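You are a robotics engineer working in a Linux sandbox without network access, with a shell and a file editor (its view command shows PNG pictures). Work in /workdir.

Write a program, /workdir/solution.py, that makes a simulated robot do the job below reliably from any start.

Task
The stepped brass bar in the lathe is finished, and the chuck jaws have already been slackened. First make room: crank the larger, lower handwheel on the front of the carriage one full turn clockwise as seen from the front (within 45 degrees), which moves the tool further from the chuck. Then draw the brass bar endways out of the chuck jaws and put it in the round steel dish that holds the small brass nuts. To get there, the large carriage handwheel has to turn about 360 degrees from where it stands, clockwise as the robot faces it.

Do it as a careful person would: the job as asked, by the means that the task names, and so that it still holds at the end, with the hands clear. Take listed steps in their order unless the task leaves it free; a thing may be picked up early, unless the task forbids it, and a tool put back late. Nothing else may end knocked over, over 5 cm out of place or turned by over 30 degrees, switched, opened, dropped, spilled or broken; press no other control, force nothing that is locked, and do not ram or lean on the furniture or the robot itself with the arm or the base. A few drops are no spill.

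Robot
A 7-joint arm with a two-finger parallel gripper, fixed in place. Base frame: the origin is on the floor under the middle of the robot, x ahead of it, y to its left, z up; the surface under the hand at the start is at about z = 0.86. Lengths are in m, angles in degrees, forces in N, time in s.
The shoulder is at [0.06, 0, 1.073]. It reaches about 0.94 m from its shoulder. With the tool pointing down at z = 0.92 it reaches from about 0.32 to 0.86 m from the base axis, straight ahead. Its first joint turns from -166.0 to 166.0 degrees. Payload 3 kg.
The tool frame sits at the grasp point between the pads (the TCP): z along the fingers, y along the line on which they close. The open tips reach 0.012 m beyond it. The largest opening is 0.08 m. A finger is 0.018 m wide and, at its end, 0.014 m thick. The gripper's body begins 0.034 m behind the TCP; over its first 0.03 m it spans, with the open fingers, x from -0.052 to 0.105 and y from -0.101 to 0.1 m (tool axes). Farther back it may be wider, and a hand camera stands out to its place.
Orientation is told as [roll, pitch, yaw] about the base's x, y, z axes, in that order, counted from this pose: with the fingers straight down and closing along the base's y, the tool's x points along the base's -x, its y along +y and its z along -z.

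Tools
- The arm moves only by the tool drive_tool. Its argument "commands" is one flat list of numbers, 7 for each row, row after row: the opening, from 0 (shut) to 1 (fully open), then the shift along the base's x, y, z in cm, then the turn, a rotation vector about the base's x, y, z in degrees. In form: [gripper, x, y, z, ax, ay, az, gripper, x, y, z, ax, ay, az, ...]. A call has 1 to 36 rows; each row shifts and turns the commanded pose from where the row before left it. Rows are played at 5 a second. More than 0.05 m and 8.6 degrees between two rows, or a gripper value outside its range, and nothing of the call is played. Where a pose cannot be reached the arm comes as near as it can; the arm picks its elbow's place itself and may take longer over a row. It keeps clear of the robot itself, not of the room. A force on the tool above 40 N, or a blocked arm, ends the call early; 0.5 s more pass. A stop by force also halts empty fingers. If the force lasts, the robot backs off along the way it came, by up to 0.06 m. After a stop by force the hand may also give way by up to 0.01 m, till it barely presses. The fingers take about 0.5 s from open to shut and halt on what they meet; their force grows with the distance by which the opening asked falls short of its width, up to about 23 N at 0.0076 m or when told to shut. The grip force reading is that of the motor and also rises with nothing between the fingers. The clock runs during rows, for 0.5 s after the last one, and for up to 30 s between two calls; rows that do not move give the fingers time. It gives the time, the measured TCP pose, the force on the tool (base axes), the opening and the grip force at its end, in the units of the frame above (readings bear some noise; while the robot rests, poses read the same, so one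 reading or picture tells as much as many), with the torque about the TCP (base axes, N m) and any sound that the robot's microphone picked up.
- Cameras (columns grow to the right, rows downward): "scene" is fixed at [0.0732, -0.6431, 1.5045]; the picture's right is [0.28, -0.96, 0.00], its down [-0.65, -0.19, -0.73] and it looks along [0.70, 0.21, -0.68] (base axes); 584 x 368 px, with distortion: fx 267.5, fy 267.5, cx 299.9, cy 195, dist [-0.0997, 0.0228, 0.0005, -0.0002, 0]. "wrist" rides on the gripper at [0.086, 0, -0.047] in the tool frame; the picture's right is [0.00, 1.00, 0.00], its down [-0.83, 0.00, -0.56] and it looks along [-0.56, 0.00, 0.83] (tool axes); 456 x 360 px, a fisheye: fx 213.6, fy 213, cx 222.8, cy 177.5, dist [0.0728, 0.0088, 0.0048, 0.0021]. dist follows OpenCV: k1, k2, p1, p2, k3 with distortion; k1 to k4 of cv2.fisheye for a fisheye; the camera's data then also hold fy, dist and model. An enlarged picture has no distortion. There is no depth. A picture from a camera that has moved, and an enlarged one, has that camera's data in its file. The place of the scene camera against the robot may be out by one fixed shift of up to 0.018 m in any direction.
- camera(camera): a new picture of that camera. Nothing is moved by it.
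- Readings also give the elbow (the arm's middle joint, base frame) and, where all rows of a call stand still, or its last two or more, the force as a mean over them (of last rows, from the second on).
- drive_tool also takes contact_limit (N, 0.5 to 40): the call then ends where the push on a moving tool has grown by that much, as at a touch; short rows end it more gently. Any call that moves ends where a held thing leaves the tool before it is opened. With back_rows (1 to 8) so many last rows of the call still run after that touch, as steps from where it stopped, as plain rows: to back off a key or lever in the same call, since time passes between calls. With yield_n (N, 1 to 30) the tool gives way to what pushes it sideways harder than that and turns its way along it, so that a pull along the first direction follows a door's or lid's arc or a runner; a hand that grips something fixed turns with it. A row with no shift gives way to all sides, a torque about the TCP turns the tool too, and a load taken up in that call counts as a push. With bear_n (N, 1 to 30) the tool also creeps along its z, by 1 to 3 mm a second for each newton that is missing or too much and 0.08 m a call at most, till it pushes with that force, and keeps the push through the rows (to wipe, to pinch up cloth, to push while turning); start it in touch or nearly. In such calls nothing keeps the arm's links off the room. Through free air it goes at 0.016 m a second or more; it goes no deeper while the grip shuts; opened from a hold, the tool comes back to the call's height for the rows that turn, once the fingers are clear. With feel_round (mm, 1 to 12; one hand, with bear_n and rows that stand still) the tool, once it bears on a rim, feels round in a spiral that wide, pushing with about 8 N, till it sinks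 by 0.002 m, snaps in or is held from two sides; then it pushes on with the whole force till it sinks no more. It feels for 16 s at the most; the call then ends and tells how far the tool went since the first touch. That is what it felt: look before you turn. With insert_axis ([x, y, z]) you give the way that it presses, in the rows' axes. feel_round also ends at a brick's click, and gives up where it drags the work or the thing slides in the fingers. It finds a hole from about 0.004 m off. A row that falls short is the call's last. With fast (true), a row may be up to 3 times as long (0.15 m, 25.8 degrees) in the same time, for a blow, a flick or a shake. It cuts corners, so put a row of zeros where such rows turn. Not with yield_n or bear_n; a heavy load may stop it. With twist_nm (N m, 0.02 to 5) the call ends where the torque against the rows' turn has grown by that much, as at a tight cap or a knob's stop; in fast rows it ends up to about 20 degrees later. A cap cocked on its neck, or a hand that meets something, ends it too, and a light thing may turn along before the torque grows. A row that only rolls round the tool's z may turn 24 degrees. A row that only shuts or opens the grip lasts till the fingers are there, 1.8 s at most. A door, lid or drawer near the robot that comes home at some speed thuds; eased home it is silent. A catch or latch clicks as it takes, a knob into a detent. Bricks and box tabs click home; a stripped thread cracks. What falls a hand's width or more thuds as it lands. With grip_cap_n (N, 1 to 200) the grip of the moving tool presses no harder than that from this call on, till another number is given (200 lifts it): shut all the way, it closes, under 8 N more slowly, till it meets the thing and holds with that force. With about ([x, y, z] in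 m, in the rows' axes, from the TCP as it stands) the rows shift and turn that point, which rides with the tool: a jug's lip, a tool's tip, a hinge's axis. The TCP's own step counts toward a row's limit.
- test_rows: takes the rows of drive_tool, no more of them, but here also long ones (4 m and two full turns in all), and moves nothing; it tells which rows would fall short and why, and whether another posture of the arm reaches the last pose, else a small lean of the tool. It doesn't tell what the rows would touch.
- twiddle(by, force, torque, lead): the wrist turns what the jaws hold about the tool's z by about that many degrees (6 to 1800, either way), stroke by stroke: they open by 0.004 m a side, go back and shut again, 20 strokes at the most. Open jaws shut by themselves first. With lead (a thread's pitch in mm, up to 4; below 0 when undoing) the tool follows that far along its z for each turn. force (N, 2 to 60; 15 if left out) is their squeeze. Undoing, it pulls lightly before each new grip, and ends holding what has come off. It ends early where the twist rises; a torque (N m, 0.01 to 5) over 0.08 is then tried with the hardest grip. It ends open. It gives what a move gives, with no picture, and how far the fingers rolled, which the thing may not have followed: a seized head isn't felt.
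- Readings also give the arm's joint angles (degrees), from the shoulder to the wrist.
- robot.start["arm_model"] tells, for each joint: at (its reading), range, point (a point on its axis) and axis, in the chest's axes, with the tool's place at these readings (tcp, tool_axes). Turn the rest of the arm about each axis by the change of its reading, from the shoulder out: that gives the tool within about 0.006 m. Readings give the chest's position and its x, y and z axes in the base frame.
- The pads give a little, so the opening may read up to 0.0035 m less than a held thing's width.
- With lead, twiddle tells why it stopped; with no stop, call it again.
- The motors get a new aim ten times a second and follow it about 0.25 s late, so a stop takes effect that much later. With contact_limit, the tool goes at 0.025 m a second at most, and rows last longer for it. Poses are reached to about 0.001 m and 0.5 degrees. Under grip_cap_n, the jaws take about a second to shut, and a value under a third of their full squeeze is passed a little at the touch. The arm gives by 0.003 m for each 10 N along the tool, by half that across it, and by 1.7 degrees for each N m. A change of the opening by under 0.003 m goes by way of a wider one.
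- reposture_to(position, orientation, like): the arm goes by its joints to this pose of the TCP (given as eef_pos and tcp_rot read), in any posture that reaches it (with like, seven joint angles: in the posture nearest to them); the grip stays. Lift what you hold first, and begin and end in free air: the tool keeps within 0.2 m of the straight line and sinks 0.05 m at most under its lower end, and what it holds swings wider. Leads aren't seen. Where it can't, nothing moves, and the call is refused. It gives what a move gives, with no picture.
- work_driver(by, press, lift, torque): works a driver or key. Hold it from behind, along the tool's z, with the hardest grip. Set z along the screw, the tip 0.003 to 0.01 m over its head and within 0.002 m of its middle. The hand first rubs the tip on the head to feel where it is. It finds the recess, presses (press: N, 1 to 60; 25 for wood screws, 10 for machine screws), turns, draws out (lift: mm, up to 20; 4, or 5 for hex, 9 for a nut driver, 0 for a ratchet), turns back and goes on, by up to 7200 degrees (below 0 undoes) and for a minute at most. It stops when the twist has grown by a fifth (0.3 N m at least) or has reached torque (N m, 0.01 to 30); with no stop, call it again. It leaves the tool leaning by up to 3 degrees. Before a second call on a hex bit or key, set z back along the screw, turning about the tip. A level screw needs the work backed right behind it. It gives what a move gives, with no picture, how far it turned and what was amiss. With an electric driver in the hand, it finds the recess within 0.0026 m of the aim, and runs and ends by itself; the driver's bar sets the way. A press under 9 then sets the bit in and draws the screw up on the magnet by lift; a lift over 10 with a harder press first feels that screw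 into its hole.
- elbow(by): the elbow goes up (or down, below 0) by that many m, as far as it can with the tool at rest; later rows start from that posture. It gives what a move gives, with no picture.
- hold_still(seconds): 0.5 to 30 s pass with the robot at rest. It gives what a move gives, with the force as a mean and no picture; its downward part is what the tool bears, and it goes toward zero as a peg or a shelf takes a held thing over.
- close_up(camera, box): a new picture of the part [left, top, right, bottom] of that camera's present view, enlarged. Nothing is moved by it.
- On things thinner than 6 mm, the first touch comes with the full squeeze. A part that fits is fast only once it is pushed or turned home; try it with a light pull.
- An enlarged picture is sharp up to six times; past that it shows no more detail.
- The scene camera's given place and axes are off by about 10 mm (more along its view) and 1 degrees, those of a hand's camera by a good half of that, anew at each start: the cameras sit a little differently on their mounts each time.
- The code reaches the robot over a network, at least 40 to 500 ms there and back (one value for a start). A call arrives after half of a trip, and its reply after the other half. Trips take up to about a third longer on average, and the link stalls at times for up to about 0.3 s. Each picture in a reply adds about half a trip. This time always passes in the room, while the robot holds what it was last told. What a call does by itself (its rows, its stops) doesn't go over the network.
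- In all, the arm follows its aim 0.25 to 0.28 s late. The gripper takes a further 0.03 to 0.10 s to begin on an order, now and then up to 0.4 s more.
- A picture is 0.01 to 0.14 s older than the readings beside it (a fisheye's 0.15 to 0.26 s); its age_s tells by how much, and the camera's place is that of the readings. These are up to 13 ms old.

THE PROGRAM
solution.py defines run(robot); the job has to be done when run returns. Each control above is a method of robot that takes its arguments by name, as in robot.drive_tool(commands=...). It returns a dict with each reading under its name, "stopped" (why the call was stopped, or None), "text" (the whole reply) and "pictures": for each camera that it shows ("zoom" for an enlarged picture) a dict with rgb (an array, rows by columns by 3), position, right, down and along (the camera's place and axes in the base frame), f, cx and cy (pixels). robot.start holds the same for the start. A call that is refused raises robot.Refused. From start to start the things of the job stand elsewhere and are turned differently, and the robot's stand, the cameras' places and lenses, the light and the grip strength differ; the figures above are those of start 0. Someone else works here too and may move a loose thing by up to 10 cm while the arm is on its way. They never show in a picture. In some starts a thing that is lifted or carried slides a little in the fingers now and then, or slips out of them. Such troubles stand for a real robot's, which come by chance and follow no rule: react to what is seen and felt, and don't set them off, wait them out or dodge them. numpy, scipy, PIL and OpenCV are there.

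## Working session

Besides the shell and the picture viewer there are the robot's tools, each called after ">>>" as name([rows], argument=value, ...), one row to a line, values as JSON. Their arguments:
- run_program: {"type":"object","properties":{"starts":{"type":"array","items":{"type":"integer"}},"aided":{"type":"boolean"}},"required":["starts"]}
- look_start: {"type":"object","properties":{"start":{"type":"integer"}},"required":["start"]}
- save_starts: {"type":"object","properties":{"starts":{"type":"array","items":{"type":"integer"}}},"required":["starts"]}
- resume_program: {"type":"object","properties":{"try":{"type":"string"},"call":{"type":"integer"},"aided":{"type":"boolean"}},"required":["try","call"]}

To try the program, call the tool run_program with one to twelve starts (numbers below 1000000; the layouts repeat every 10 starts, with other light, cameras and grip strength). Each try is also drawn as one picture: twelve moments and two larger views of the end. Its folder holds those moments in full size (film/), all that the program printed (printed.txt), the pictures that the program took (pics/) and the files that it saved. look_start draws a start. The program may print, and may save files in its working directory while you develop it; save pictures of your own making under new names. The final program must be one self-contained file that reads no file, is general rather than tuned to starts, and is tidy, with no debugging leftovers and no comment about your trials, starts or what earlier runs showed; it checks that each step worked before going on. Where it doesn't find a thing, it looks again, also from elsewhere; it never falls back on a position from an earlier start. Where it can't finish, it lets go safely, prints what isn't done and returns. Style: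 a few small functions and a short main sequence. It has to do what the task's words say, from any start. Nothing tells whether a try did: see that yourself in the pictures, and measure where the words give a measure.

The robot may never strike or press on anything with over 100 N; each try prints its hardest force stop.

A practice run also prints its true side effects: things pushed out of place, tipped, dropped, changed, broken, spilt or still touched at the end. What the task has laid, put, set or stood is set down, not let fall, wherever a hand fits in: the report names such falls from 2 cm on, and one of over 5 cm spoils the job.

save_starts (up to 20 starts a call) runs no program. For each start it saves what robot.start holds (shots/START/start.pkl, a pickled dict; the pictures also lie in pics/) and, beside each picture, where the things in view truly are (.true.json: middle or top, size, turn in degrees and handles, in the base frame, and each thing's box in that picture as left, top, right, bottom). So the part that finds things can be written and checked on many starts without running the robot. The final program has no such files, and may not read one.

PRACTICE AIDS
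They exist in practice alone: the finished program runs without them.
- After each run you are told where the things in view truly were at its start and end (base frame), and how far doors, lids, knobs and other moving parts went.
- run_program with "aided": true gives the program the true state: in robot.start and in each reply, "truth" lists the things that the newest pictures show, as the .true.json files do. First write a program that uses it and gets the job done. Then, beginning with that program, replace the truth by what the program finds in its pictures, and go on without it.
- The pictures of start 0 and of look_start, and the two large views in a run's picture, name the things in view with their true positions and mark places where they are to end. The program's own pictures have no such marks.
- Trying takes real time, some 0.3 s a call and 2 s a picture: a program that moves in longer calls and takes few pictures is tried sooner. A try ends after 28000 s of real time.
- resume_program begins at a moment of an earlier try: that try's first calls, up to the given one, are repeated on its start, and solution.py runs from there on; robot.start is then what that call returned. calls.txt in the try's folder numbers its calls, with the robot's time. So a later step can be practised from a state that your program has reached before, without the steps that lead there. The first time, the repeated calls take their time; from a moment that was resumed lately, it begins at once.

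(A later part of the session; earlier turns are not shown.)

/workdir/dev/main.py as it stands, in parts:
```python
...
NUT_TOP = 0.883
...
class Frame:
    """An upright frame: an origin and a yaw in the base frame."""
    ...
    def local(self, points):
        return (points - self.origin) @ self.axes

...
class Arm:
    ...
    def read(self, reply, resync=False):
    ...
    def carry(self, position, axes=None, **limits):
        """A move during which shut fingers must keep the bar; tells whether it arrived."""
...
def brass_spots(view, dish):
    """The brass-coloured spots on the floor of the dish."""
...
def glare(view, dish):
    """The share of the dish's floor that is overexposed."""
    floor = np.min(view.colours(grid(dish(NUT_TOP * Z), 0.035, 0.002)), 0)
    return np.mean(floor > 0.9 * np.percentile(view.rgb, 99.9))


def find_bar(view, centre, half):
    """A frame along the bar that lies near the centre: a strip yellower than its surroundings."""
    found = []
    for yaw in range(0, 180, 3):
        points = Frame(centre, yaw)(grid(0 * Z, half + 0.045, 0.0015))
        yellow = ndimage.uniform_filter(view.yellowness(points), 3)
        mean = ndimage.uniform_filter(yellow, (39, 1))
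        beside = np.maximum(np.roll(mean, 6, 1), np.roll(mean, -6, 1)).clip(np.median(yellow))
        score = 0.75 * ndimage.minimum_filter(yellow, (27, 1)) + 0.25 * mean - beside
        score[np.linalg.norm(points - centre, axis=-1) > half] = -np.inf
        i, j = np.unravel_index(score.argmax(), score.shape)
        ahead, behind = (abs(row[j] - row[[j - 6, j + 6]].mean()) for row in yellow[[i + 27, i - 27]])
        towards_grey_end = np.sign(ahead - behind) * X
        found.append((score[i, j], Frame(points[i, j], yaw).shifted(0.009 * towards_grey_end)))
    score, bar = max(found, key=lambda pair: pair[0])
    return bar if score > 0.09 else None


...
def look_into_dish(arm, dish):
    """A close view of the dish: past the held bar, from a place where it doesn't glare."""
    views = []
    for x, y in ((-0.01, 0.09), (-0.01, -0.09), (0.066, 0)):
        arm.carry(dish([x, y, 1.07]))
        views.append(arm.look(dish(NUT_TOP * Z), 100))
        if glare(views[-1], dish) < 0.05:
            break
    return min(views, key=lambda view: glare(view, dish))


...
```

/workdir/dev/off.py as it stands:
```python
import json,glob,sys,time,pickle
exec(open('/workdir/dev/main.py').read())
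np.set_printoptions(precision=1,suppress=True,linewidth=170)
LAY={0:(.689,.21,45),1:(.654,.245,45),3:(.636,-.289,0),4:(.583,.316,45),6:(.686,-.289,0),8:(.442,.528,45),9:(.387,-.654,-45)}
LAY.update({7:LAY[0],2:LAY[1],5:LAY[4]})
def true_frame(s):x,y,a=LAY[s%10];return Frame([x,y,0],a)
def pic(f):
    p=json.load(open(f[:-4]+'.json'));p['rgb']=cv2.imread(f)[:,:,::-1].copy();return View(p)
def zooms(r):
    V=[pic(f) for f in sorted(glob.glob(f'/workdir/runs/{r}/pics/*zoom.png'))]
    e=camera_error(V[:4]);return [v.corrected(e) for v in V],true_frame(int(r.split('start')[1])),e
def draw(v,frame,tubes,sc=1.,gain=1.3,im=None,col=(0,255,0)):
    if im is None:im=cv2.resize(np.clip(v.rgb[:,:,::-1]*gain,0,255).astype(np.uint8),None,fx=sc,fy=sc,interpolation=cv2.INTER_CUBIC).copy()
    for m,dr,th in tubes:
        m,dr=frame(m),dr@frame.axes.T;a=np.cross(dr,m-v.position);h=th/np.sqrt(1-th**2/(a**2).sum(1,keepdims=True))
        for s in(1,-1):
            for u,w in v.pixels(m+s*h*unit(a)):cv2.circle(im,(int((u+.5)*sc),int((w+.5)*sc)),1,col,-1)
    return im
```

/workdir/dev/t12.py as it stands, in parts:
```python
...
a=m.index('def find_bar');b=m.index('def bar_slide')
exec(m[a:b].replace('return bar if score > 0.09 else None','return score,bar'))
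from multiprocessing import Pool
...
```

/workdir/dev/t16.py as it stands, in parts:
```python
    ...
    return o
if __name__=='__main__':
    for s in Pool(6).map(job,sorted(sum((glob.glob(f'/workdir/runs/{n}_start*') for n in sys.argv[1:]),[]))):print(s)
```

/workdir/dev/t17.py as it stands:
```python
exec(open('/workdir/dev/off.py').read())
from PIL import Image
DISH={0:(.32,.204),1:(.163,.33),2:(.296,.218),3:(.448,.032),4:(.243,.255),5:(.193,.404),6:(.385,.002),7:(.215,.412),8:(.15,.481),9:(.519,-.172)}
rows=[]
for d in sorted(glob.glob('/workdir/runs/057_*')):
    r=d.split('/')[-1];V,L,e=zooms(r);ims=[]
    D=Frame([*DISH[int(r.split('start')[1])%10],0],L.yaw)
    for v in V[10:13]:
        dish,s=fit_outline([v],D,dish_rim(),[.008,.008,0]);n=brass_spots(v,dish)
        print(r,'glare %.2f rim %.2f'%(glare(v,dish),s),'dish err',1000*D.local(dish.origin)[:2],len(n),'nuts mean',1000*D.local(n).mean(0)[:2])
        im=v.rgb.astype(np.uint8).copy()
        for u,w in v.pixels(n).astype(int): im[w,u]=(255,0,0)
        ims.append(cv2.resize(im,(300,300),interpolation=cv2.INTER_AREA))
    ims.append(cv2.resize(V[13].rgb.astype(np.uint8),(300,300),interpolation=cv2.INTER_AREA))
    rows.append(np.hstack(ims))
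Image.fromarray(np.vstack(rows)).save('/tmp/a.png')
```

>>> run_program(starts=[260412,905559,84448,51230,7311,9153], aided=true)

```text
start 260412: the program ran to its end; ended at 181 s after 129 calls; force stops 0; side effects: none; picture: runs/058_start260412/film.png
truly, at the start (base frame, m): large carriage handwheel middle [0.64, 0.231, 0.92], turned to 1890.0 degrees (shut 0.0, open 360.0); stepped brass bar middle [0.592, 0.483, 1.051], turned 45.0 degrees; steel parts dish middle [0.296, 0.218, 0.881], turned -35.0 degrees; tool post lever middle [0.673, 0.278, 1.101], turned to 0.0 degrees (shut 0.0, open 90.0); cross slide handwheel middle [0.626, 0.197, 0.998], turned to 0.0 degrees (shut 0.0, open 360.0); swarf-covered tool holder middle [0.67, 0.335, 1.073], turned -45.0 degrees; top slide middle [0.703, 0.282, 1.038], slid to -0.0 (shut -0.008, open 0.03); spare union nut middle [0.317, 0.203, 0.878], turned -35.0 degrees; spare union nut middle [0.316, 0.233, 0.878], turned -12.0 degrees; spare union nut middle [0.288, 0.193, 0.878], turned 57.0 degrees; chuck jaw middle [0.574, 0.469, 1.045], slid to 0.0008 (shut -0.001, open 0.009); spare union nut middle [0.287, 0.242, 0.878], turned 11.0 degrees; spare union nut middle [0.27, 0.217, 0.878], turned 34.0 degrees; cross slide middle [0.719, 0.286, 1.004], slid to 0.0 (shut -0.02, open 0.012); chuck jaw middle [0.594, 0.488, 1.075], slid to 0.0008 (shut -0.001, open 0.009); direction switch middle [0.394, 0.486, 0.985], turned to 45.0 degrees (shut -45.0, open 45.0)
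truly, at the end (base frame, m): large carriage handwheel middle [0.655, 0.217, 0.92], turned to 2253.4 degrees (shut 0.0, open 360.0); stepped brass bar middle [0.305, 0.218, 0.878], turned -103.0 degrees; steel parts dish middle [0.296, 0.218, 0.881], turned -35.0 degrees; spare union nut middle [0.317, 0.234, 0.878], turned -12.0 degrees; spare union nut middle [0.287, 0.242, 0.878], turned 11.0 degrees; spare union nut middle [0.318, 0.203, 0.878], turned -35.0 degrees; spare union nut middle [0.27, 0.217, 0.878], turned 34.0 degrees; spare union nut middle [0.288, 0.193, 0.878], turned 57.0 degrees; direction switch middle [0.394, 0.486, 0.985], turned to 45.0 degrees (shut -45.0, open 45.0); red stop button middle [0.392, 0.488, 0.932], slid to -0.0 (shut 0.0, open 0.005); speed dial middle [0.34, 0.541, 0.987], turned to 40.0 degrees (shut -120.0, open 120.0); chuck jaw middle [0.574, 0.469, 1.045], slid to 0.0008 (shut -0.001, open 0.009); green start button middle [0.336, 0.546, 0.932], slid to -0.0 (shut 0.0, open 0.005); cross slide handwheel middle [0.64, 0.183, 0.998], turned to 0.2 degrees (shut 0.0, open 360.0); lathe chuck middle [0.564, 0.511, 1.052], turned to -0.0 degrees (shut 0.0, open 360.0); chuck jaw middle [0.594, 0.488, 1.075], slid to 0.0008 (shut -0.001, open 0.009)
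truly, parts that move: large carriage handwheel turns from 0 (shut) to 360 (open) degrees: 1890 at the start, 1888.6 to 2253.4 on the way, 2253.4 at the end; tool post lever turns from 0 (shut) to 90 (open) degrees: 0 at the start, 0 to 0 on the way, 0 at the end; cross slide handwheel turns from 0 (shut) to 360 (open) degrees: 0 at the start, 0 to 0.2 on the way, 0.2 at the end; top slide slides from -8 (shut) to 30 (open) mm: -0 at the start, -0 to -0 on the way, -0 at the end; chuck jaw slides from -1 (shut) to 9 (open) mm: 0.8 at the start, 0.8 to 0.8 on the way, 0.8 at the end; cross slide slides from -20 (shut) to 12 (open) mm: 0 at the start, 0 to 0 on the way, 0 at the end; direction switch turns from -45 (shut) to 45 (open) degrees: 45 at the start, 45 to 45 on the way, 45 at the end; lathe chuck turns from 0 (shut) to 360 (open) degrees: -0 at the start, -0 to -0 on the way, -0 at the end
glare 0.01
glare 0.0
glare 0.28
glare 0.01
glare 0.0
glare 0.28
glare 0.03
glare 0.0
glare 0.21
glare 0.03
glare 0.0
glare 0.21

start 905559: the program ran to its end; ended at 209 s after 129 calls; force stops 0; side effects: none; picture: runs/058_start905559/film.png
truly, at the start (base frame, m): large carriage handwheel middle [0.373, -0.64, 0.92], turned to 1890.0 degrees (shut 0.0, open 360.0); stepped brass bar middle [0.624, -0.591, 1.051], turned -45.0 degrees; steel parts dish middle [0.519, -0.172, 0.881], turned 12.0 degrees; speed dial middle [0.682, -0.34, 0.987], turned to 40.0 degrees (shut -120.0, open 120.0); direction switch middle [0.628, -0.394, 0.985], turned to 45.0 degrees (shut -45.0, open 45.0); green start button middle [0.687, -0.336, 0.932], slid to -0.0 (shut 0.0, open 0.005); red stop button middle [0.63, -0.392, 0.932], slid to -0.0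 (shut 0.0, open 0.005)
truly, at the end (base frame, m): large carriage handwheel middle [0.359, -0.654, 0.92], turned to 2250.5 degrees (shut 0.0, open 360.0); stepped brass bar middle [0.511, -0.164, 0.878], turned 120.0 degrees; steel parts dish middle [0.519, -0.172, 0.881], turned 12.0 degrees; speed dial middle [0.682, -0.34, 0.987], turned to 40.0 degrees (shut -120.0, open 120.0); spare union nut middle [0.532, -0.195, 0.878], turned 104.0 degrees; spare union nut middle [0.545, -0.167, 0.878], turned 12.0 degrees; direction switch middle [0.628, -0.394, 0.985], turned to 45.0 degrees (shut -45.0, open 45.0); spare union nut middle [0.502, -0.192, 0.878], turned 81.0 degrees; spare union nut middle [0.521, -0.145, 0.878], turned 35.0 degrees; spare union nut middle [0.495, -0.161, 0.878], turned 60.0 degrees; green start button middle [0.687, -0.336, 0.932], slid to -0.0 (shut 0.0, open 0.005); red stop button middle [0.63, -0.392, 0.932], slid to -0.0 (shut 0.0, open 0.005); red isolator switch middle [0.767, -0.138, 0.93], turned to 90.0 degrees (shut 0.0, open 90.0); black rubber mat middle [0.755, -0.47, 1.127], turned -135.0 degrees; belt door middle [0.853, -0.369, 1.015], turned to 0.0 degrees (shut 0.0, open 88.0); lathe chuck middle [0.652, -0.563, 1.052], turned to 0.0 degrees (shut 0.0, open 360.0)
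truly, parts that move: large carriage handwheel turns from 0 (shut) to 360 (open) degrees: 1890 at the start, 1889.9 to 2250.5 on the way, 2250.5 at the end; speed dial turns from -120 (shut) to 120 (open) degrees: 40 at the start, 40 to 40 on the way, 40 at the end; direction switch turns from -45 (shut) to 45 (open) degrees: 45 at the start, 45 to 45 on the way, 45 at the end; green start button slides from 0 (shut) to 5 (open) mm: -0 at the start, -0 to -0 on the way, -0 at the end; red stop button slides from 0 (shut) to 5 (open) mm: -0 at the start, -0 to -0 on the way, -0 at the end; tool post lever turns from 0 (shut) to 90 (open) degrees: 0 at the start, 0 to 0 on the way, 0 at the end; cross slide handwheel turns from 0 (shut) to 360 (open) degrees: 0 at the start, 0 to 0.2 on the way, 0.2 at the end; chuck jaw slides from -1 (shut) to 9 (open) mm: 0.8 at the start, 0.8 to 0.8 on the way, 0.8 at the end
glare 0.0
glare 0.0
glare 0.11
glare 0.0
glare 0.0
glare 0.11
glare 0.0
glare 0.0
glare 0.16
glare 0.0
glare 0.0
glare 0.16

start 84448: the program ran to its end; ended at 220 s after 129 calls; force stops 0; side effects: none; picture: runs/058_start84448/film.png
truly, at the start (base frame, m): large carriage handwheel middle [0.428, 0.514, 0.92], turned to 1890.0 degrees (shut 0.0, open 360.0); stepped brass bar middle [0.379, 0.766, 1.051], turned 45.0 degrees; steel parts dish middle [0.15, 0.481, 0.881], turned 69.0 degrees; spare union nut middle [0.128, 0.466, 0.878], turned 115.0 degrees; spare union nut middle [0.157, 0.456, 0.878], turned 138.0 degrees; spare union nut middle [0.129, 0.497, 0.878], turned 92.0 degrees; spare union nut middle [0.176, 0.48, 0.878], turned 161.0 degrees; spare union nut middle [0.159, 0.505, 0.878], turned 69.0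 degrees; cross slide handwheel middle [0.414, 0.48, 0.998], turned to 0.0 degrees (shut 0.0, open 360.0); tool post lever middle [0.461, 0.561, 1.101], turned to 0.0 degrees (shut 0.0, open 90.0); direction switch middle [0.182, 0.769, 0.985], turned to 45.0 degrees (shut -45.0, open 45.0)
truly, at the end (base frame, m): large carriage handwheel middle [0.442, 0.5, 0.92], turned to 2254.3 degrees (shut 0.0, open 360.0); stepped brass bar middle [0.152, 0.485, 0.878], turned -149.0 degrees; steel parts dish middle [0.15, 0.481, 0.881], turned 69.0 degrees; spare union nut middle [0.159, 0.505, 0.878], turned 69.0 degrees; spare union nut middle [0.176, 0.479, 0.878], turned 162.0 degrees; spare union nut middle [0.129, 0.497, 0.878], turned 92.0 degrees; spare union nut middle [0.157, 0.456, 0.878], turned 138.0 degrees; spare union nut middle [0.128, 0.466, 0.878], turned 115.0 degrees; cross slide handwheel middle [0.428, 0.466, 0.998], turned to 0.2 degrees (shut 0.0, open 360.0); direction switch middle [0.182, 0.769, 0.985], turned to 45.0 degrees (shut -45.0, open 45.0); swarf-covered tool holder middle [0.472, 0.604, 1.073], turned -45.0 degrees; chuck jaw middle [0.362, 0.752, 1.045], slid to 0.0008 (shut -0.001, open 0.009); tool post lever middle [0.475, 0.547, 1.101], turned to 0.0 degrees (shut 0.0, open 90.0); red stop button middle [0.18, 0.771, 0.932], slid to -0.0 (shut 0.0, open 0.005); chuck jaw middle [0.382, 0.771, 1.075], slid to 0.0008 (shut -0.001, open 0.009); lathe chuck middle [0.351, 0.793, 1.052], turned to -0.0 degrees (shut 0.0, open 360.0)
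truly, parts that move: large carriage handwheel turns from 0 (shut) to 360 (open) degrees: 1890 at the start, 1890 to 2254.3 on the way, 2254.3 at the end; cross slide handwheel turns from 0 (shut) to 360 (open) degrees: 0 at the start, 0 to 0.2 on the way, 0.2 at the end; tool post lever turns from 0 (shut) to 90 (open) degrees: 0 at the start, 0 to 0 on the way, 0 at the end; direction switch turns from -45 (shut) to 45 (open) degrees: 45 at the start, 45 to 45 on the way, 45 at the end; chuck jaw slides from -1 (shut) to 9 (open) mm: 0.8 at the start, 0.8 to 0.8 on the way, 0.8 at the end; lathe chuck turns from 0 (shut) to 360 (open) degrees: -0 at the start, -0 to -0 on the way, -0 at the end; red stop button slides from 0 (shut) to 5 (open) mm: -0 at the start, -0 to -0 on the way, -0 at the end; top slide slides from -8 (shut) to 30 (open) mm: -0 at the start, -0 to -0 on the way, -0 at the end
glare 0.0
glare 0.0
glare 0.11
glare 0.0
glare 0.0
glare 0.11
glare 0.0
glare 0.0
glare 0.08
glare 0.0
glare 0.0
glare 0.08

start 51230: the program ran to its end; ended at 194 s after 134 calls; force stops 0; side effects: none; picture: runs/058_start51230/film.png
truly, at the start (base frame, m): large carriage handwheel middle [0.676, 0.196, 0.92], turned to 1890.0 degrees (shut 0.0, open 360.0); stepped brass bar middle [0.627, 0.447, 1.051], turned 45.0 degrees; steel parts dish middle [0.32, 0.204, 0.881], turned -168.0 degrees; cross slide handwheel middle [0.662, 0.161, 0.998], turned to 0.0 degrees (shut 0.0, open 360.0); tool post lever middle [0.709, 0.242, 1.101], turned to 0.0 degrees (shut 0.0, open 90.0); top slide middle [0.739, 0.246, 1.038], slid to -0.0 (shut -0.008, open 0.03); small top slide handwheel middle [0.817, 0.167, 1.033], turned to 0.0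 degrees (shut 0.0, open 360.0); swarf-covered tool holder middle [0.705, 0.3, 1.073], turned -45.0 degrees; feed lever middle [0.739, 0.137, 0.93], turned to 0.0 degrees (shut 0.0, open 50.0); cross slide middle [0.754, 0.251, 1.004], slid to 0.0 (shut -0.02, open 0.012); tailstock clamp lever middle [0.914, 0.087, 1.043], turned to 0.0 degrees (shut 0.0, open 60.0); tailstock quill middle [0.867, 0.208, 1.052], slid to 0.0 (shut 0.0, open 0.036)
truly, at the end (base frame, m): large carriage handwheel middle [0.69, 0.182, 0.92], turned to 2251.3 degrees (shut 0.0, open 360.0); stepped brass bar middle [0.321, 0.211, 0.878], turned 86.0 degrees; steel parts dish middle [0.32, 0.204, 0.881], turned -168.0 degrees; spare union nut middle [0.337, 0.223, 0.878], turned -99.0 degrees; spare union nut middle [0.344, 0.194, 0.878], turned -122.0 degrees; spare union nut middle [0.306, 0.226, 0.878], turned -76.0 degrees; spare union nut middle [0.317, 0.178, 0.878], turned -145.0 degrees; spare union nut middle [0.294, 0.198, 0.878], turned -168.0 degrees; direction switch middle [0.429, 0.451, 0.985], turned to 45.0 degrees (shut -45.0, open 45.0); red stop button middle [0.427, 0.453, 0.932], slid to -0.0 (shut 0.0, open 0.005); green start button middle [0.372, 0.51, 0.932], slid to -0.0 (shut 0.0, open 0.005); chuck jaw middle [0.61, 0.433, 1.045], slid to 0.0008 (shut -0.001, open 0.009); lathe chuck middle [0.599, 0.475, 1.052], turned to -0.0 degrees (shut 0.0, open 360.0); chuck jaw middle [0.629, 0.453, 1.075], slid to 0.0008 (shut -0.001, open 0.009); cross slide handwheel middle [0.676, 0.147, 0.998], turned to 0.2 degrees (shut 0.0, open 360.0); swarf-covered tool holder middle [0.719, 0.285, 1.073], turned -45.0 degrees
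truly, parts that move: large carriage handwheel turns from 0 (shut) to 360 (open) degrees: 1890 at the start, 1889.8 to 2251.3 on the way, 2251.3 at the end; cross slide handwheel turns from 0 (shut) to 360 (open) degrees: 0 at the start, 0 to 0.2 on the way, 0.2 at the end; tool post lever turns from 0 (shut) to 90 (open) degrees: 0 at the start, 0 to 0 on the way, 0 at the end; top slide slides from -8 (shut) to 30 (open) mm: -0 at the start, -0 to -0 on the way, -0 at the end; small top slide handwheel turns from 0 (shut) to 360 (open) degrees: 0 at the start, 0 to 0 on the way, 0 at the end; feed lever turns from 0 (shut) to 50 (open) degrees: 0 at the start, 0 to 0.1 on the way, 0.1 at the end; cross slide slides from -20 (shut) to 12 (open) mm: 0 at the start, 0 to 0 on the way, 0 at the end; tailstock clamp lever turns from 0 (shut) to 60 (open) degrees: 0 at the start, 0 to 0 on the way, 0 at the end
glare 0.0
glare 0.0
glare 0.12
glare 0.0
glare 0.0
glare 0.12
glare 0.0
glare 0.0
glare 0.08
glare 0.0
glare 0.0
glare 0.08

start 7311: the program ran to its end; ended at 182 s after 132 calls; force stops 0; side effects: none; picture: runs/058_start7311/film.png
truly, at the start (base frame, m): large carriage handwheel middle [0.64, 0.232, 0.92], turned to 1890.0 degrees (shut 0.0, open 360.0); stepped brass bar middle [0.591, 0.483, 1.051], turned 45.0 degrees; steel parts dish middle [0.163, 0.33, 0.881], turned 40.0 degrees; cross slide handwheel middle [0.626, 0.197, 0.998], turned to 0.0 degrees (shut 0.0, open 360.0)
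truly, at the end (base frame, m): large carriage handwheel middle [0.654, 0.217, 0.92], turned to 2253.9 degrees (shut 0.0, open 360.0); stepped brass bar middle [0.166, 0.333, 0.878], turned -178.0 degrees; steel parts dish middle [0.163, 0.33, 0.881], turned 40.0 degrees; spare union nut middle [0.183, 0.347, 0.878], turned 40.0 degrees; spare union nut middle [0.153, 0.354, 0.878], turned 63.0 degrees; spare union nut middle [0.185, 0.316, 0.878], turned 135.0 degrees; spare union nut middle [0.137, 0.327, 0.878], turned 85.0 degrees; spare union nut middle [0.157, 0.305, 0.878], turned 109.0 degrees; speed dial middle [0.34, 0.541, 0.987], turned to 40.0 degrees (shut -120.0, open 120.0); direction switch middle [0.394, 0.486, 0.985], turned to 45.0 degrees (shut -45.0, open 45.0); green start button middle [0.336, 0.546, 0.932], slid to -0.0 (shut 0.0, open 0.005); red stop button middle [0.392, 0.488, 0.932], slid to -0.0 (shut 0.0, open 0.005); red isolator switch middle [0.138, 0.625, 0.93], turned to 90.0 degrees (shut 0.0, open 90.0); black rubber mat middle [0.47, 0.613, 1.127], turned -45.0 degrees; belt door middle [0.369, 0.711, 1.015], turned to 0.0 degrees (shut 0.0, open 88.0); chuck jaw middle [0.574, 0.469, 1.045], slid to 0.0008 (shut -0.001, open 0.009)
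truly, parts that move: large carriage handwheel turns from 0 (shut) to 360 (open) degrees: 1890 at the start, 1890 to 2253.9 on the way, 2253.9 at the end; cross slide handwheel turns from 0 (shut) to 360 (open) degrees: 0 at the start, 0 to 0.2 on the way, 0.2 at the end; direction switch turns from -45 (shut) to 45 (open) degrees: 45 at the start, 45 to 45 on the way, 45 at the end; speed dial turns from -120 (shut) to 120 (open) degrees: 40 at the start, 40 to 40 on the way, 40 at the end; chuck jaw slides from -1 (shut) to 9 (open) mm: 0.8 at the start, 0.8 to 0.8 on the way, 0.8 at the end; lathe chuck turns from 0 (shut) to 360 (open) degrees: -0 at the start, -0 to -0 on the way, -0 at the end; red stop button slides from 0 (shut) to 5 (open) mm: -0 at the start, -0 to -0 on the way, -0 at the end; tool post lever turns from 0 (shut) to 90 (open) degrees: 0 at the start, 0 to 0 on the way, 0 at the end
glare 0.0
glare 0.0
glare 0.07
glare 0.0
glare 0.0
glare 0.07
glare 0.0
glare 0.0
glare 0.07
glare 0.0
glare 0.0
glare 0.07

start 9153: the program ran to its end; ended at 227 s after 129 calls; force stops 0; side effects: none; picture: runs/058_start9153/film.png
truly, at the start (base frame, m): large carriage handwheel middle [0.616, -0.289, 0.92], turned to 1890.0 degrees (shut 0.0, open 360.0); stepped brass bar middle [0.76, -0.077, 1.051], turned 0.0 degrees; steel parts dish middle [0.448, 0.032, 0.881], turned -24.0 degrees; black rubber mat middle [0.766, 0.101, 1.127], turned -90.0 degrees; direction switch middle [0.622, 0.065, 0.985], turned to 45.0 degrees (shut -45.0, open 45.0); chuck jaw middle [0.765, -0.075, 1.075], slid to 0.0008 (shut -0.001, open 0.009); chuck jaw middle [0.738, -0.075, 1.045], slid to 0.0008 (shut -0.001, open 0.009);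 lathe chuck middle [0.759, -0.038, 1.052], turned to -0.0 degrees (shut 0.0, open 360.0); speed dial middle [0.623, 0.142, 0.987], turned to 40.0 degrees (shut -120.0, open 120.0); tool post lever middle [0.673, -0.28, 1.101], turned to 0.0 degrees (shut 0.0, open 90.0); chuck jaw middle [0.777, -0.075, 1.036], slid to 0.0008 (shut -0.001, open 0.009); swarf-covered tool holder middle [0.71, -0.237, 1.073], turned -90.0 degrees; red stop button middle [0.623, 0.068, 0.932], slid to -0.0 (shut 0.0, open 0.005); green start button middle [0.624, 0.148, 0.932], slid to -0.0 (shut 0.0, open 0.005); spare union nut middle [0.472, 0.021, 0.878], turned -24.0 degrees; spare union nut middle [0.446, 0.006, 0.878], turned 68.0 degrees
truly, at the end (base frame, m): large carriage handwheel middle [0.616, -0.309, 0.92], turned to 2253.6 degrees (shut 0.0, open 360.0); stepped brass bar middle [0.44, 0.029, 0.878], turned 151.0 degrees; steel parts dish middle [0.448, 0.032, 0.881], turned -24.0 degrees; direction switch middle [0.622, 0.065, 0.985], turned to 45.0 degrees (shut -45.0, open 45.0); speed dial middle [0.623, 0.142, 0.987], turned to 40.0 degrees (shut -120.0, open 120.0); red stop button middle [0.623, 0.068, 0.932], slid to -0.0 (shut 0.0, open 0.005); spare union nut middle [0.472, 0.021, 0.878], turned -24.0 degrees; spare union nut middle [0.465, 0.051, 0.878], turned -1.0 degrees; spare union nut middle [0.444, 0.005, 0.878], turned 67.0 degrees; spare union nut middle [0.435, 0.054, 0.878], turned 22.0 degrees; spare union nut middle [0.423, 0.026, 0.878], turned 45.0 degrees; green start button middle [0.624, 0.148, 0.932], slid to -0.0 (shut 0.0, open 0.005); chuck jaw middle [0.738, -0.075, 1.045], slid to 0.0008 (shut -0.001, open 0.009); lathe chuck middle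 [0.759, -0.038, 1.052], turned to -0.0 degrees (shut 0.0, open 360.0); black rubber mat middle [0.766, 0.101, 1.127], turned -90.0 degrees; chuck jaw middle [0.765, -0.075, 1.075], slid to 0.0008 (shut -0.001, open 0.009)
truly, parts that move: large carriage handwheel turns from 0 (shut) to 360 (open) degrees: 1890 at the start, 1890 to 2253.6 on the way, 2253.6 at the end; direction switch turns from -45 (shut) to 45 (open) degrees: 45 at the start, 45 to 45 on the way, 45 at the end; chuck jaw slides from -1 (shut) to 9 (open) mm: 0.8 at the start, 0.8 to 0.8 on the way, 0.8 at the end; lathe chuck turns from 0 (shut) to 360 (open) degrees: -0 at the start, -0 to -0 on the way, -0 at the end; speed dial turns from -120 (shut) to 120 (open) degrees: 40 at the start, 40 to 40 on the way, 40 at the end; tool post lever turns from 0 (shut) to 90 (open) degrees: 0 at the start, 0 to 0 on the way, 0 at the end; red stop button slides from 0 (shut) to 5 (open) mm: -0 at the start, -0 to -0 on the way, -0 at the end; green start button slides from 0 (shut) to 5 (open) mm: -0 at the start, -0 to -0 on the way, -0 at the end
glare 0.0
glare 0.0
glare 0.08
glare 0.0
glare 0.0
glare 0.08
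glare 0.0
glare 0.0
glare 0.08
glare 0.0
glare 0.0
glare 0.08
```

```bash
cd /workdir && sed -i 's/057_\*/058_*/; s/(300,300)/(200,200)/g' dev/t17.py && python dev/t17.py; for s in 51230 7311; do echo $s; cut -d' ' -f1,4 runs/058_start$s/calls.txt | sed -n '84,122p' | tr '\n' ' '; echo; done; echo; cut -d' ' -f1,4 runs/058_start9153/calls.txt | sed -n '84,122p' | tr '\n' ' '
```

```text
058_start260412 glare 0.02 rim 0.13 dish err [-1.1 -0.8] 892 nuts mean [ 1.6 -1.3]
058_start260412 glare 0.00 rim 0.13 dish err [-0.7 -1.8] 958 nuts mean [ 1.3 -1.6]
058_start260412 glare 0.30 rim 0.14 dish err [ 0.7 -1.9] 507 nuts mean [7.7 2.9]
058_start51230 glare 0.00 rim 0.15 dish err [-1.9 -1.2] 907 nuts mean [-0.4 -1.1]
058_start51230 glare 0.00 rim 0.17 dish err [-2.6 -2.6] 930 nuts mean [-1.3 -2.3]
058_start51230 glare 0.18 rim 0.17 dish err [-1.6 -2.6] 673 nuts mean [1.9 0.4]
058_start7311 glare 0.00 rim 0.14 dish err [2.2 0. ] 939 nuts mean [ 2.2 -0.1]
058_start7311 glare 0.00 rim 0.14 dish err [ 1.4 -1.5] 931 nuts mean [ 1.8 -0. ]
058_start7311 glare 0.12 rim 0.17 dish err [1.4 1.2] 764 nuts mean [2.1 0.9]
058_start84448 glare 0.00 rim 0.17 dish err [-0.4 -1.2] 933 nuts mean [ 1.6 -1.2]
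058_start84448 glare 0.00 rim 0.18 dish err [-1.2 -1.4] 920 nuts mean [ 1.6 -1. ]
058_start84448 glare 0.21 rim 0.15 dish err [-0.1 -0.3] 727 nuts mean [ 1.  -1.3]
058_start905559 glare 0.00 rim 0.14 dish err [-1.9 -1.6] 991 nuts mean [-0.1 -1.6]
058_start905559 glare 0.00 rim 0.17 dish err [-1.8 -2.2] 1001 nuts mean [-0.9 -1.8]
058_start905559 glare 0.11 rim 0.14 dish err [ 0.3 -1.5] 887 nuts mean [ 7.1 -1.9]
058_start9153 glare 0.00 rim 0.20 dish err [-1.1 -1.2] 920 nuts mean [ 0.4 -1.7]
058_start9153 glare 0.00 rim 0.18 dish err [-1.5 -2.3] 897 nuts mean [-0.2 -1.7]
058_start9153 glare 0.10 rim 0.16 dish err [-0.1 -2.3] 715 nuts mean [ 1.2 -1.3]
51230
84 reposture_to 85 drive_tool 86 drive_tool 87 hold_still 88 close_up 89 drive_tool 90 hold_still 91 close_up 92 drive_tool 93 drive_tool 94 drive_tool 95 drive_tool 96 drive_tool 97 drive_tool 98 drive_tool 99 drive_tool 100 hold_still 101 camera 102 drive_tool 103 hold_still 104 close_up 105 drive_tool 106 hold_still 107 close_up 108 drive_tool 109 hold_still 110 close_up 111 test_rows 112 drive_tool 113 hold_still 114 close_up 115 drive_tool 116 drive_tool 117 drive_tool 118 drive_tool 119 drive_tool 120 drive_tool 121 drive_tool 122 drive_tool 
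7311
84 reposture_to 85 drive_tool 86 drive_tool 87 hold_still 88 close_up 89 drive_tool 90 hold_still 91 close_up 92 drive_tool 93 drive_tool 94 drive_tool 95 drive_tool 96 drive_tool 97 drive_tool 98 drive_tool 99 drive_tool 100 hold_still 101 camera 102 drive_tool 103 hold_still 104 close_up 105 drive_tool 106 hold_still 107 close_up 108 drive_tool 109 hold_still 110 close_up 111 test_rows 112 drive_tool 113 hold_still 114 close_up 115 drive_tool 116 drive_tool 117 drive_tool 118 drive_tool 119 drive_tool 120 drive_tool 121 drive_tool 122 hold_still 

84 hold_still 85 close_up 86 drive_tool 87 hold_still 88 close_up 89 drive_tool 90 drive_tool 91 drive_tool 92 drive_tool 93 drive_tool 94 drive_tool 95 drive_tool 96 drive_tool 97 hold_still 98 camera 99 drive_tool 100 hold_still 101 close_up 102 drive_tool 103 hold_still 104 close_up 105 drive_tool 106 hold_still 107 close_up 108 test_rows 109 drive_tool 110 hold_still 111 close_up 112 drive_tool 113 drive_tool 114 drive_tool 115 drive_tool 116 drive_tool 117 drive_tool 118 drive_tool 119 hold_still 120 camera 121 drive_tool 122 hold_still 
```

View /tmp/a.png

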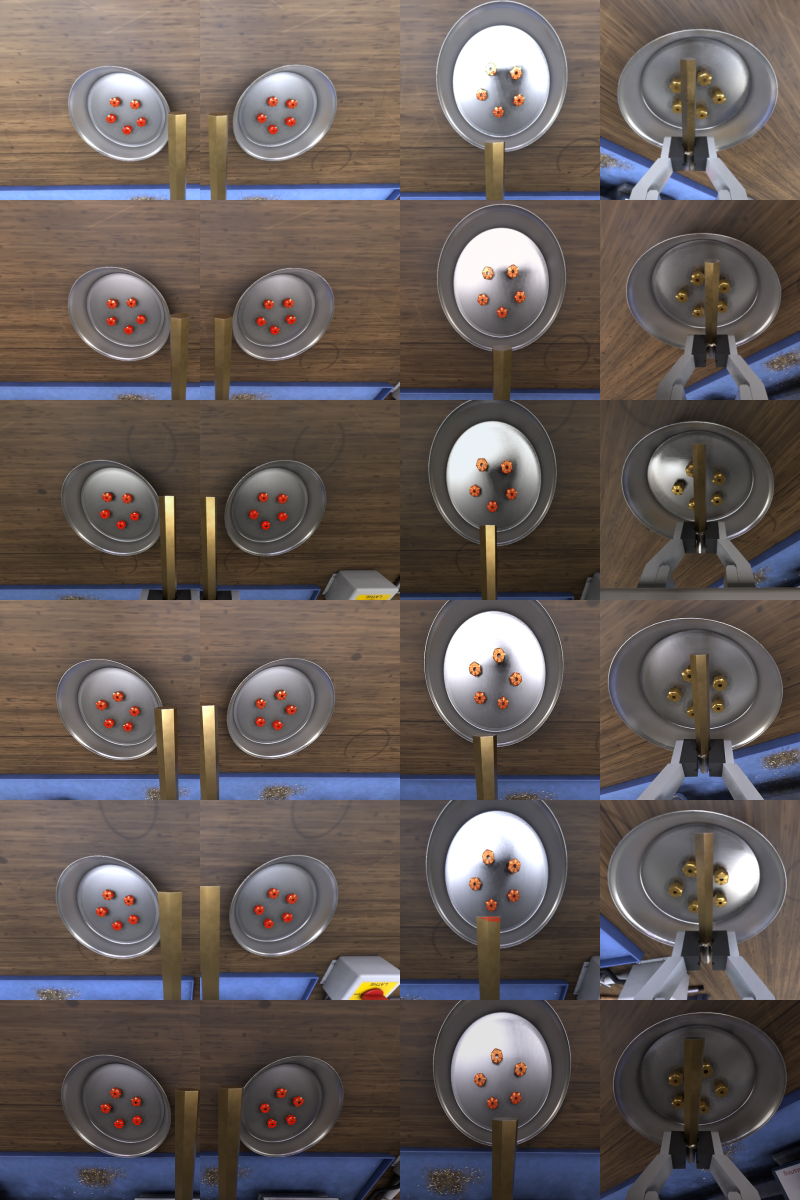

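```bash
cd /workdir && python - <<'E'
s=open('dev/main.py').read()
def rep(a,b):
    global s
    assert s.count(a)==1,a
    s=s.replace(a,b)
rep('''    for x, y in ((-0.01, 0.09), (-0.01, -0.09), (0.066, 0)):
        arm.carry(dish([x, y, 1.07]))''','''    for side in (0.09, -0.09):
        arm.carry(dish([-0.01, side, 1.07]))''')
rep('''"""A close view of the dish: past the held bar, from a place where it doesn't glare."""''','''"""A slanted view into the dish, past the held bar; from the other side too if the steel glares."""''')
open('dev/main.py','w').write(s)
E
cp dev/main.py solution.py
cat > dev/t18.py <<'E'
src=open('/workdir/dev/off.py').read()
exec(src)
exec(open('/workdir/dev/main.py').read().replace("return bar if score > 0.09 else None","return score,bar"))
from multiprocessing import Pool
DISH={0:(.32,.204),1:(.163,.33),2:(.296,.218),3:(.448,.032),4:(.243,.255),5:(.193,.404),6:(.385,.002),7:(.215,.412),8:(.15,.481),9:(.519,-.172)}
def job(d):
    r=d.split('/')[-1];V,L,e=zooms(r);o=f'{r:18s}'
    D=Frame([*DISH[int(r.split('start')[1])%10],0],L.yaw)
    for v in V[10:]:
        s,b=find_bar(v,D((NUT_TOP-.005)*Z),.06)
        o+=f' | {s:.2f} r{1000*np.linalg.norm(D.local(b.origin)[:2]):.0f} n{len(brass_spots(v,D))}'
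    return o
if __name__=='__main__':
    for s in Pool(6).map(job,sorted(sum((glob.glob(f'/workdir/runs/{n}_start*') for n in sys.argv[1:]),[]))):print(s)
E
python dev/t18.py 058
```

```text
058_start260412    | 0.01 r24 n885 | -0.00 r24 n948 | 0.02 r31 n495 | 0.27 r65 n2028 | 0.28 r13 n1430 | 0.20 r13 n1498 | 0.17 r12 n839
058_start51230     | 0.00 r23 n903 | 0.00 r22 n912 | 0.03 r24 n661 | 0.26 r68 n2257 | 0.24 r8 n1364 | 0.27 r8 n1439 | 0.29 r8 n1183
058_start7311      | 0.00 r25 n942 | -0.00 r24 n929 | 0.04 r21 n766 | 0.28 r50 n1966 | 0.22 r5 n1423 | 0.26 r4 n1403 | 0.25 r4 n1284
058_start84448     | 0.02 r63 n943 | 0.01 r20 n936 | 0.03 r49 n740 | 0.18 r51 n2217 | 0.24 r4 n1466 | 0.31 r3 n1436 | 0.29 r3 n1254
058_start905559    | 0.00 r24 n979 | 0.03 r23 n1006 | 0.11 r67 n870 | 0.18 r67 n2458 | 0.23 r19 n1446 | 0.19 r17 n1447 | 0.17 r16 n1190
058_start9153      | 0.05 r26 n925 | 0.06 r24 n888 | 0.07 r66 n712 | 0.18 r65 n2274 | 0.27 r9 n1332 | 0.27 r15 n1306 | 0.30 r14 n1154
```

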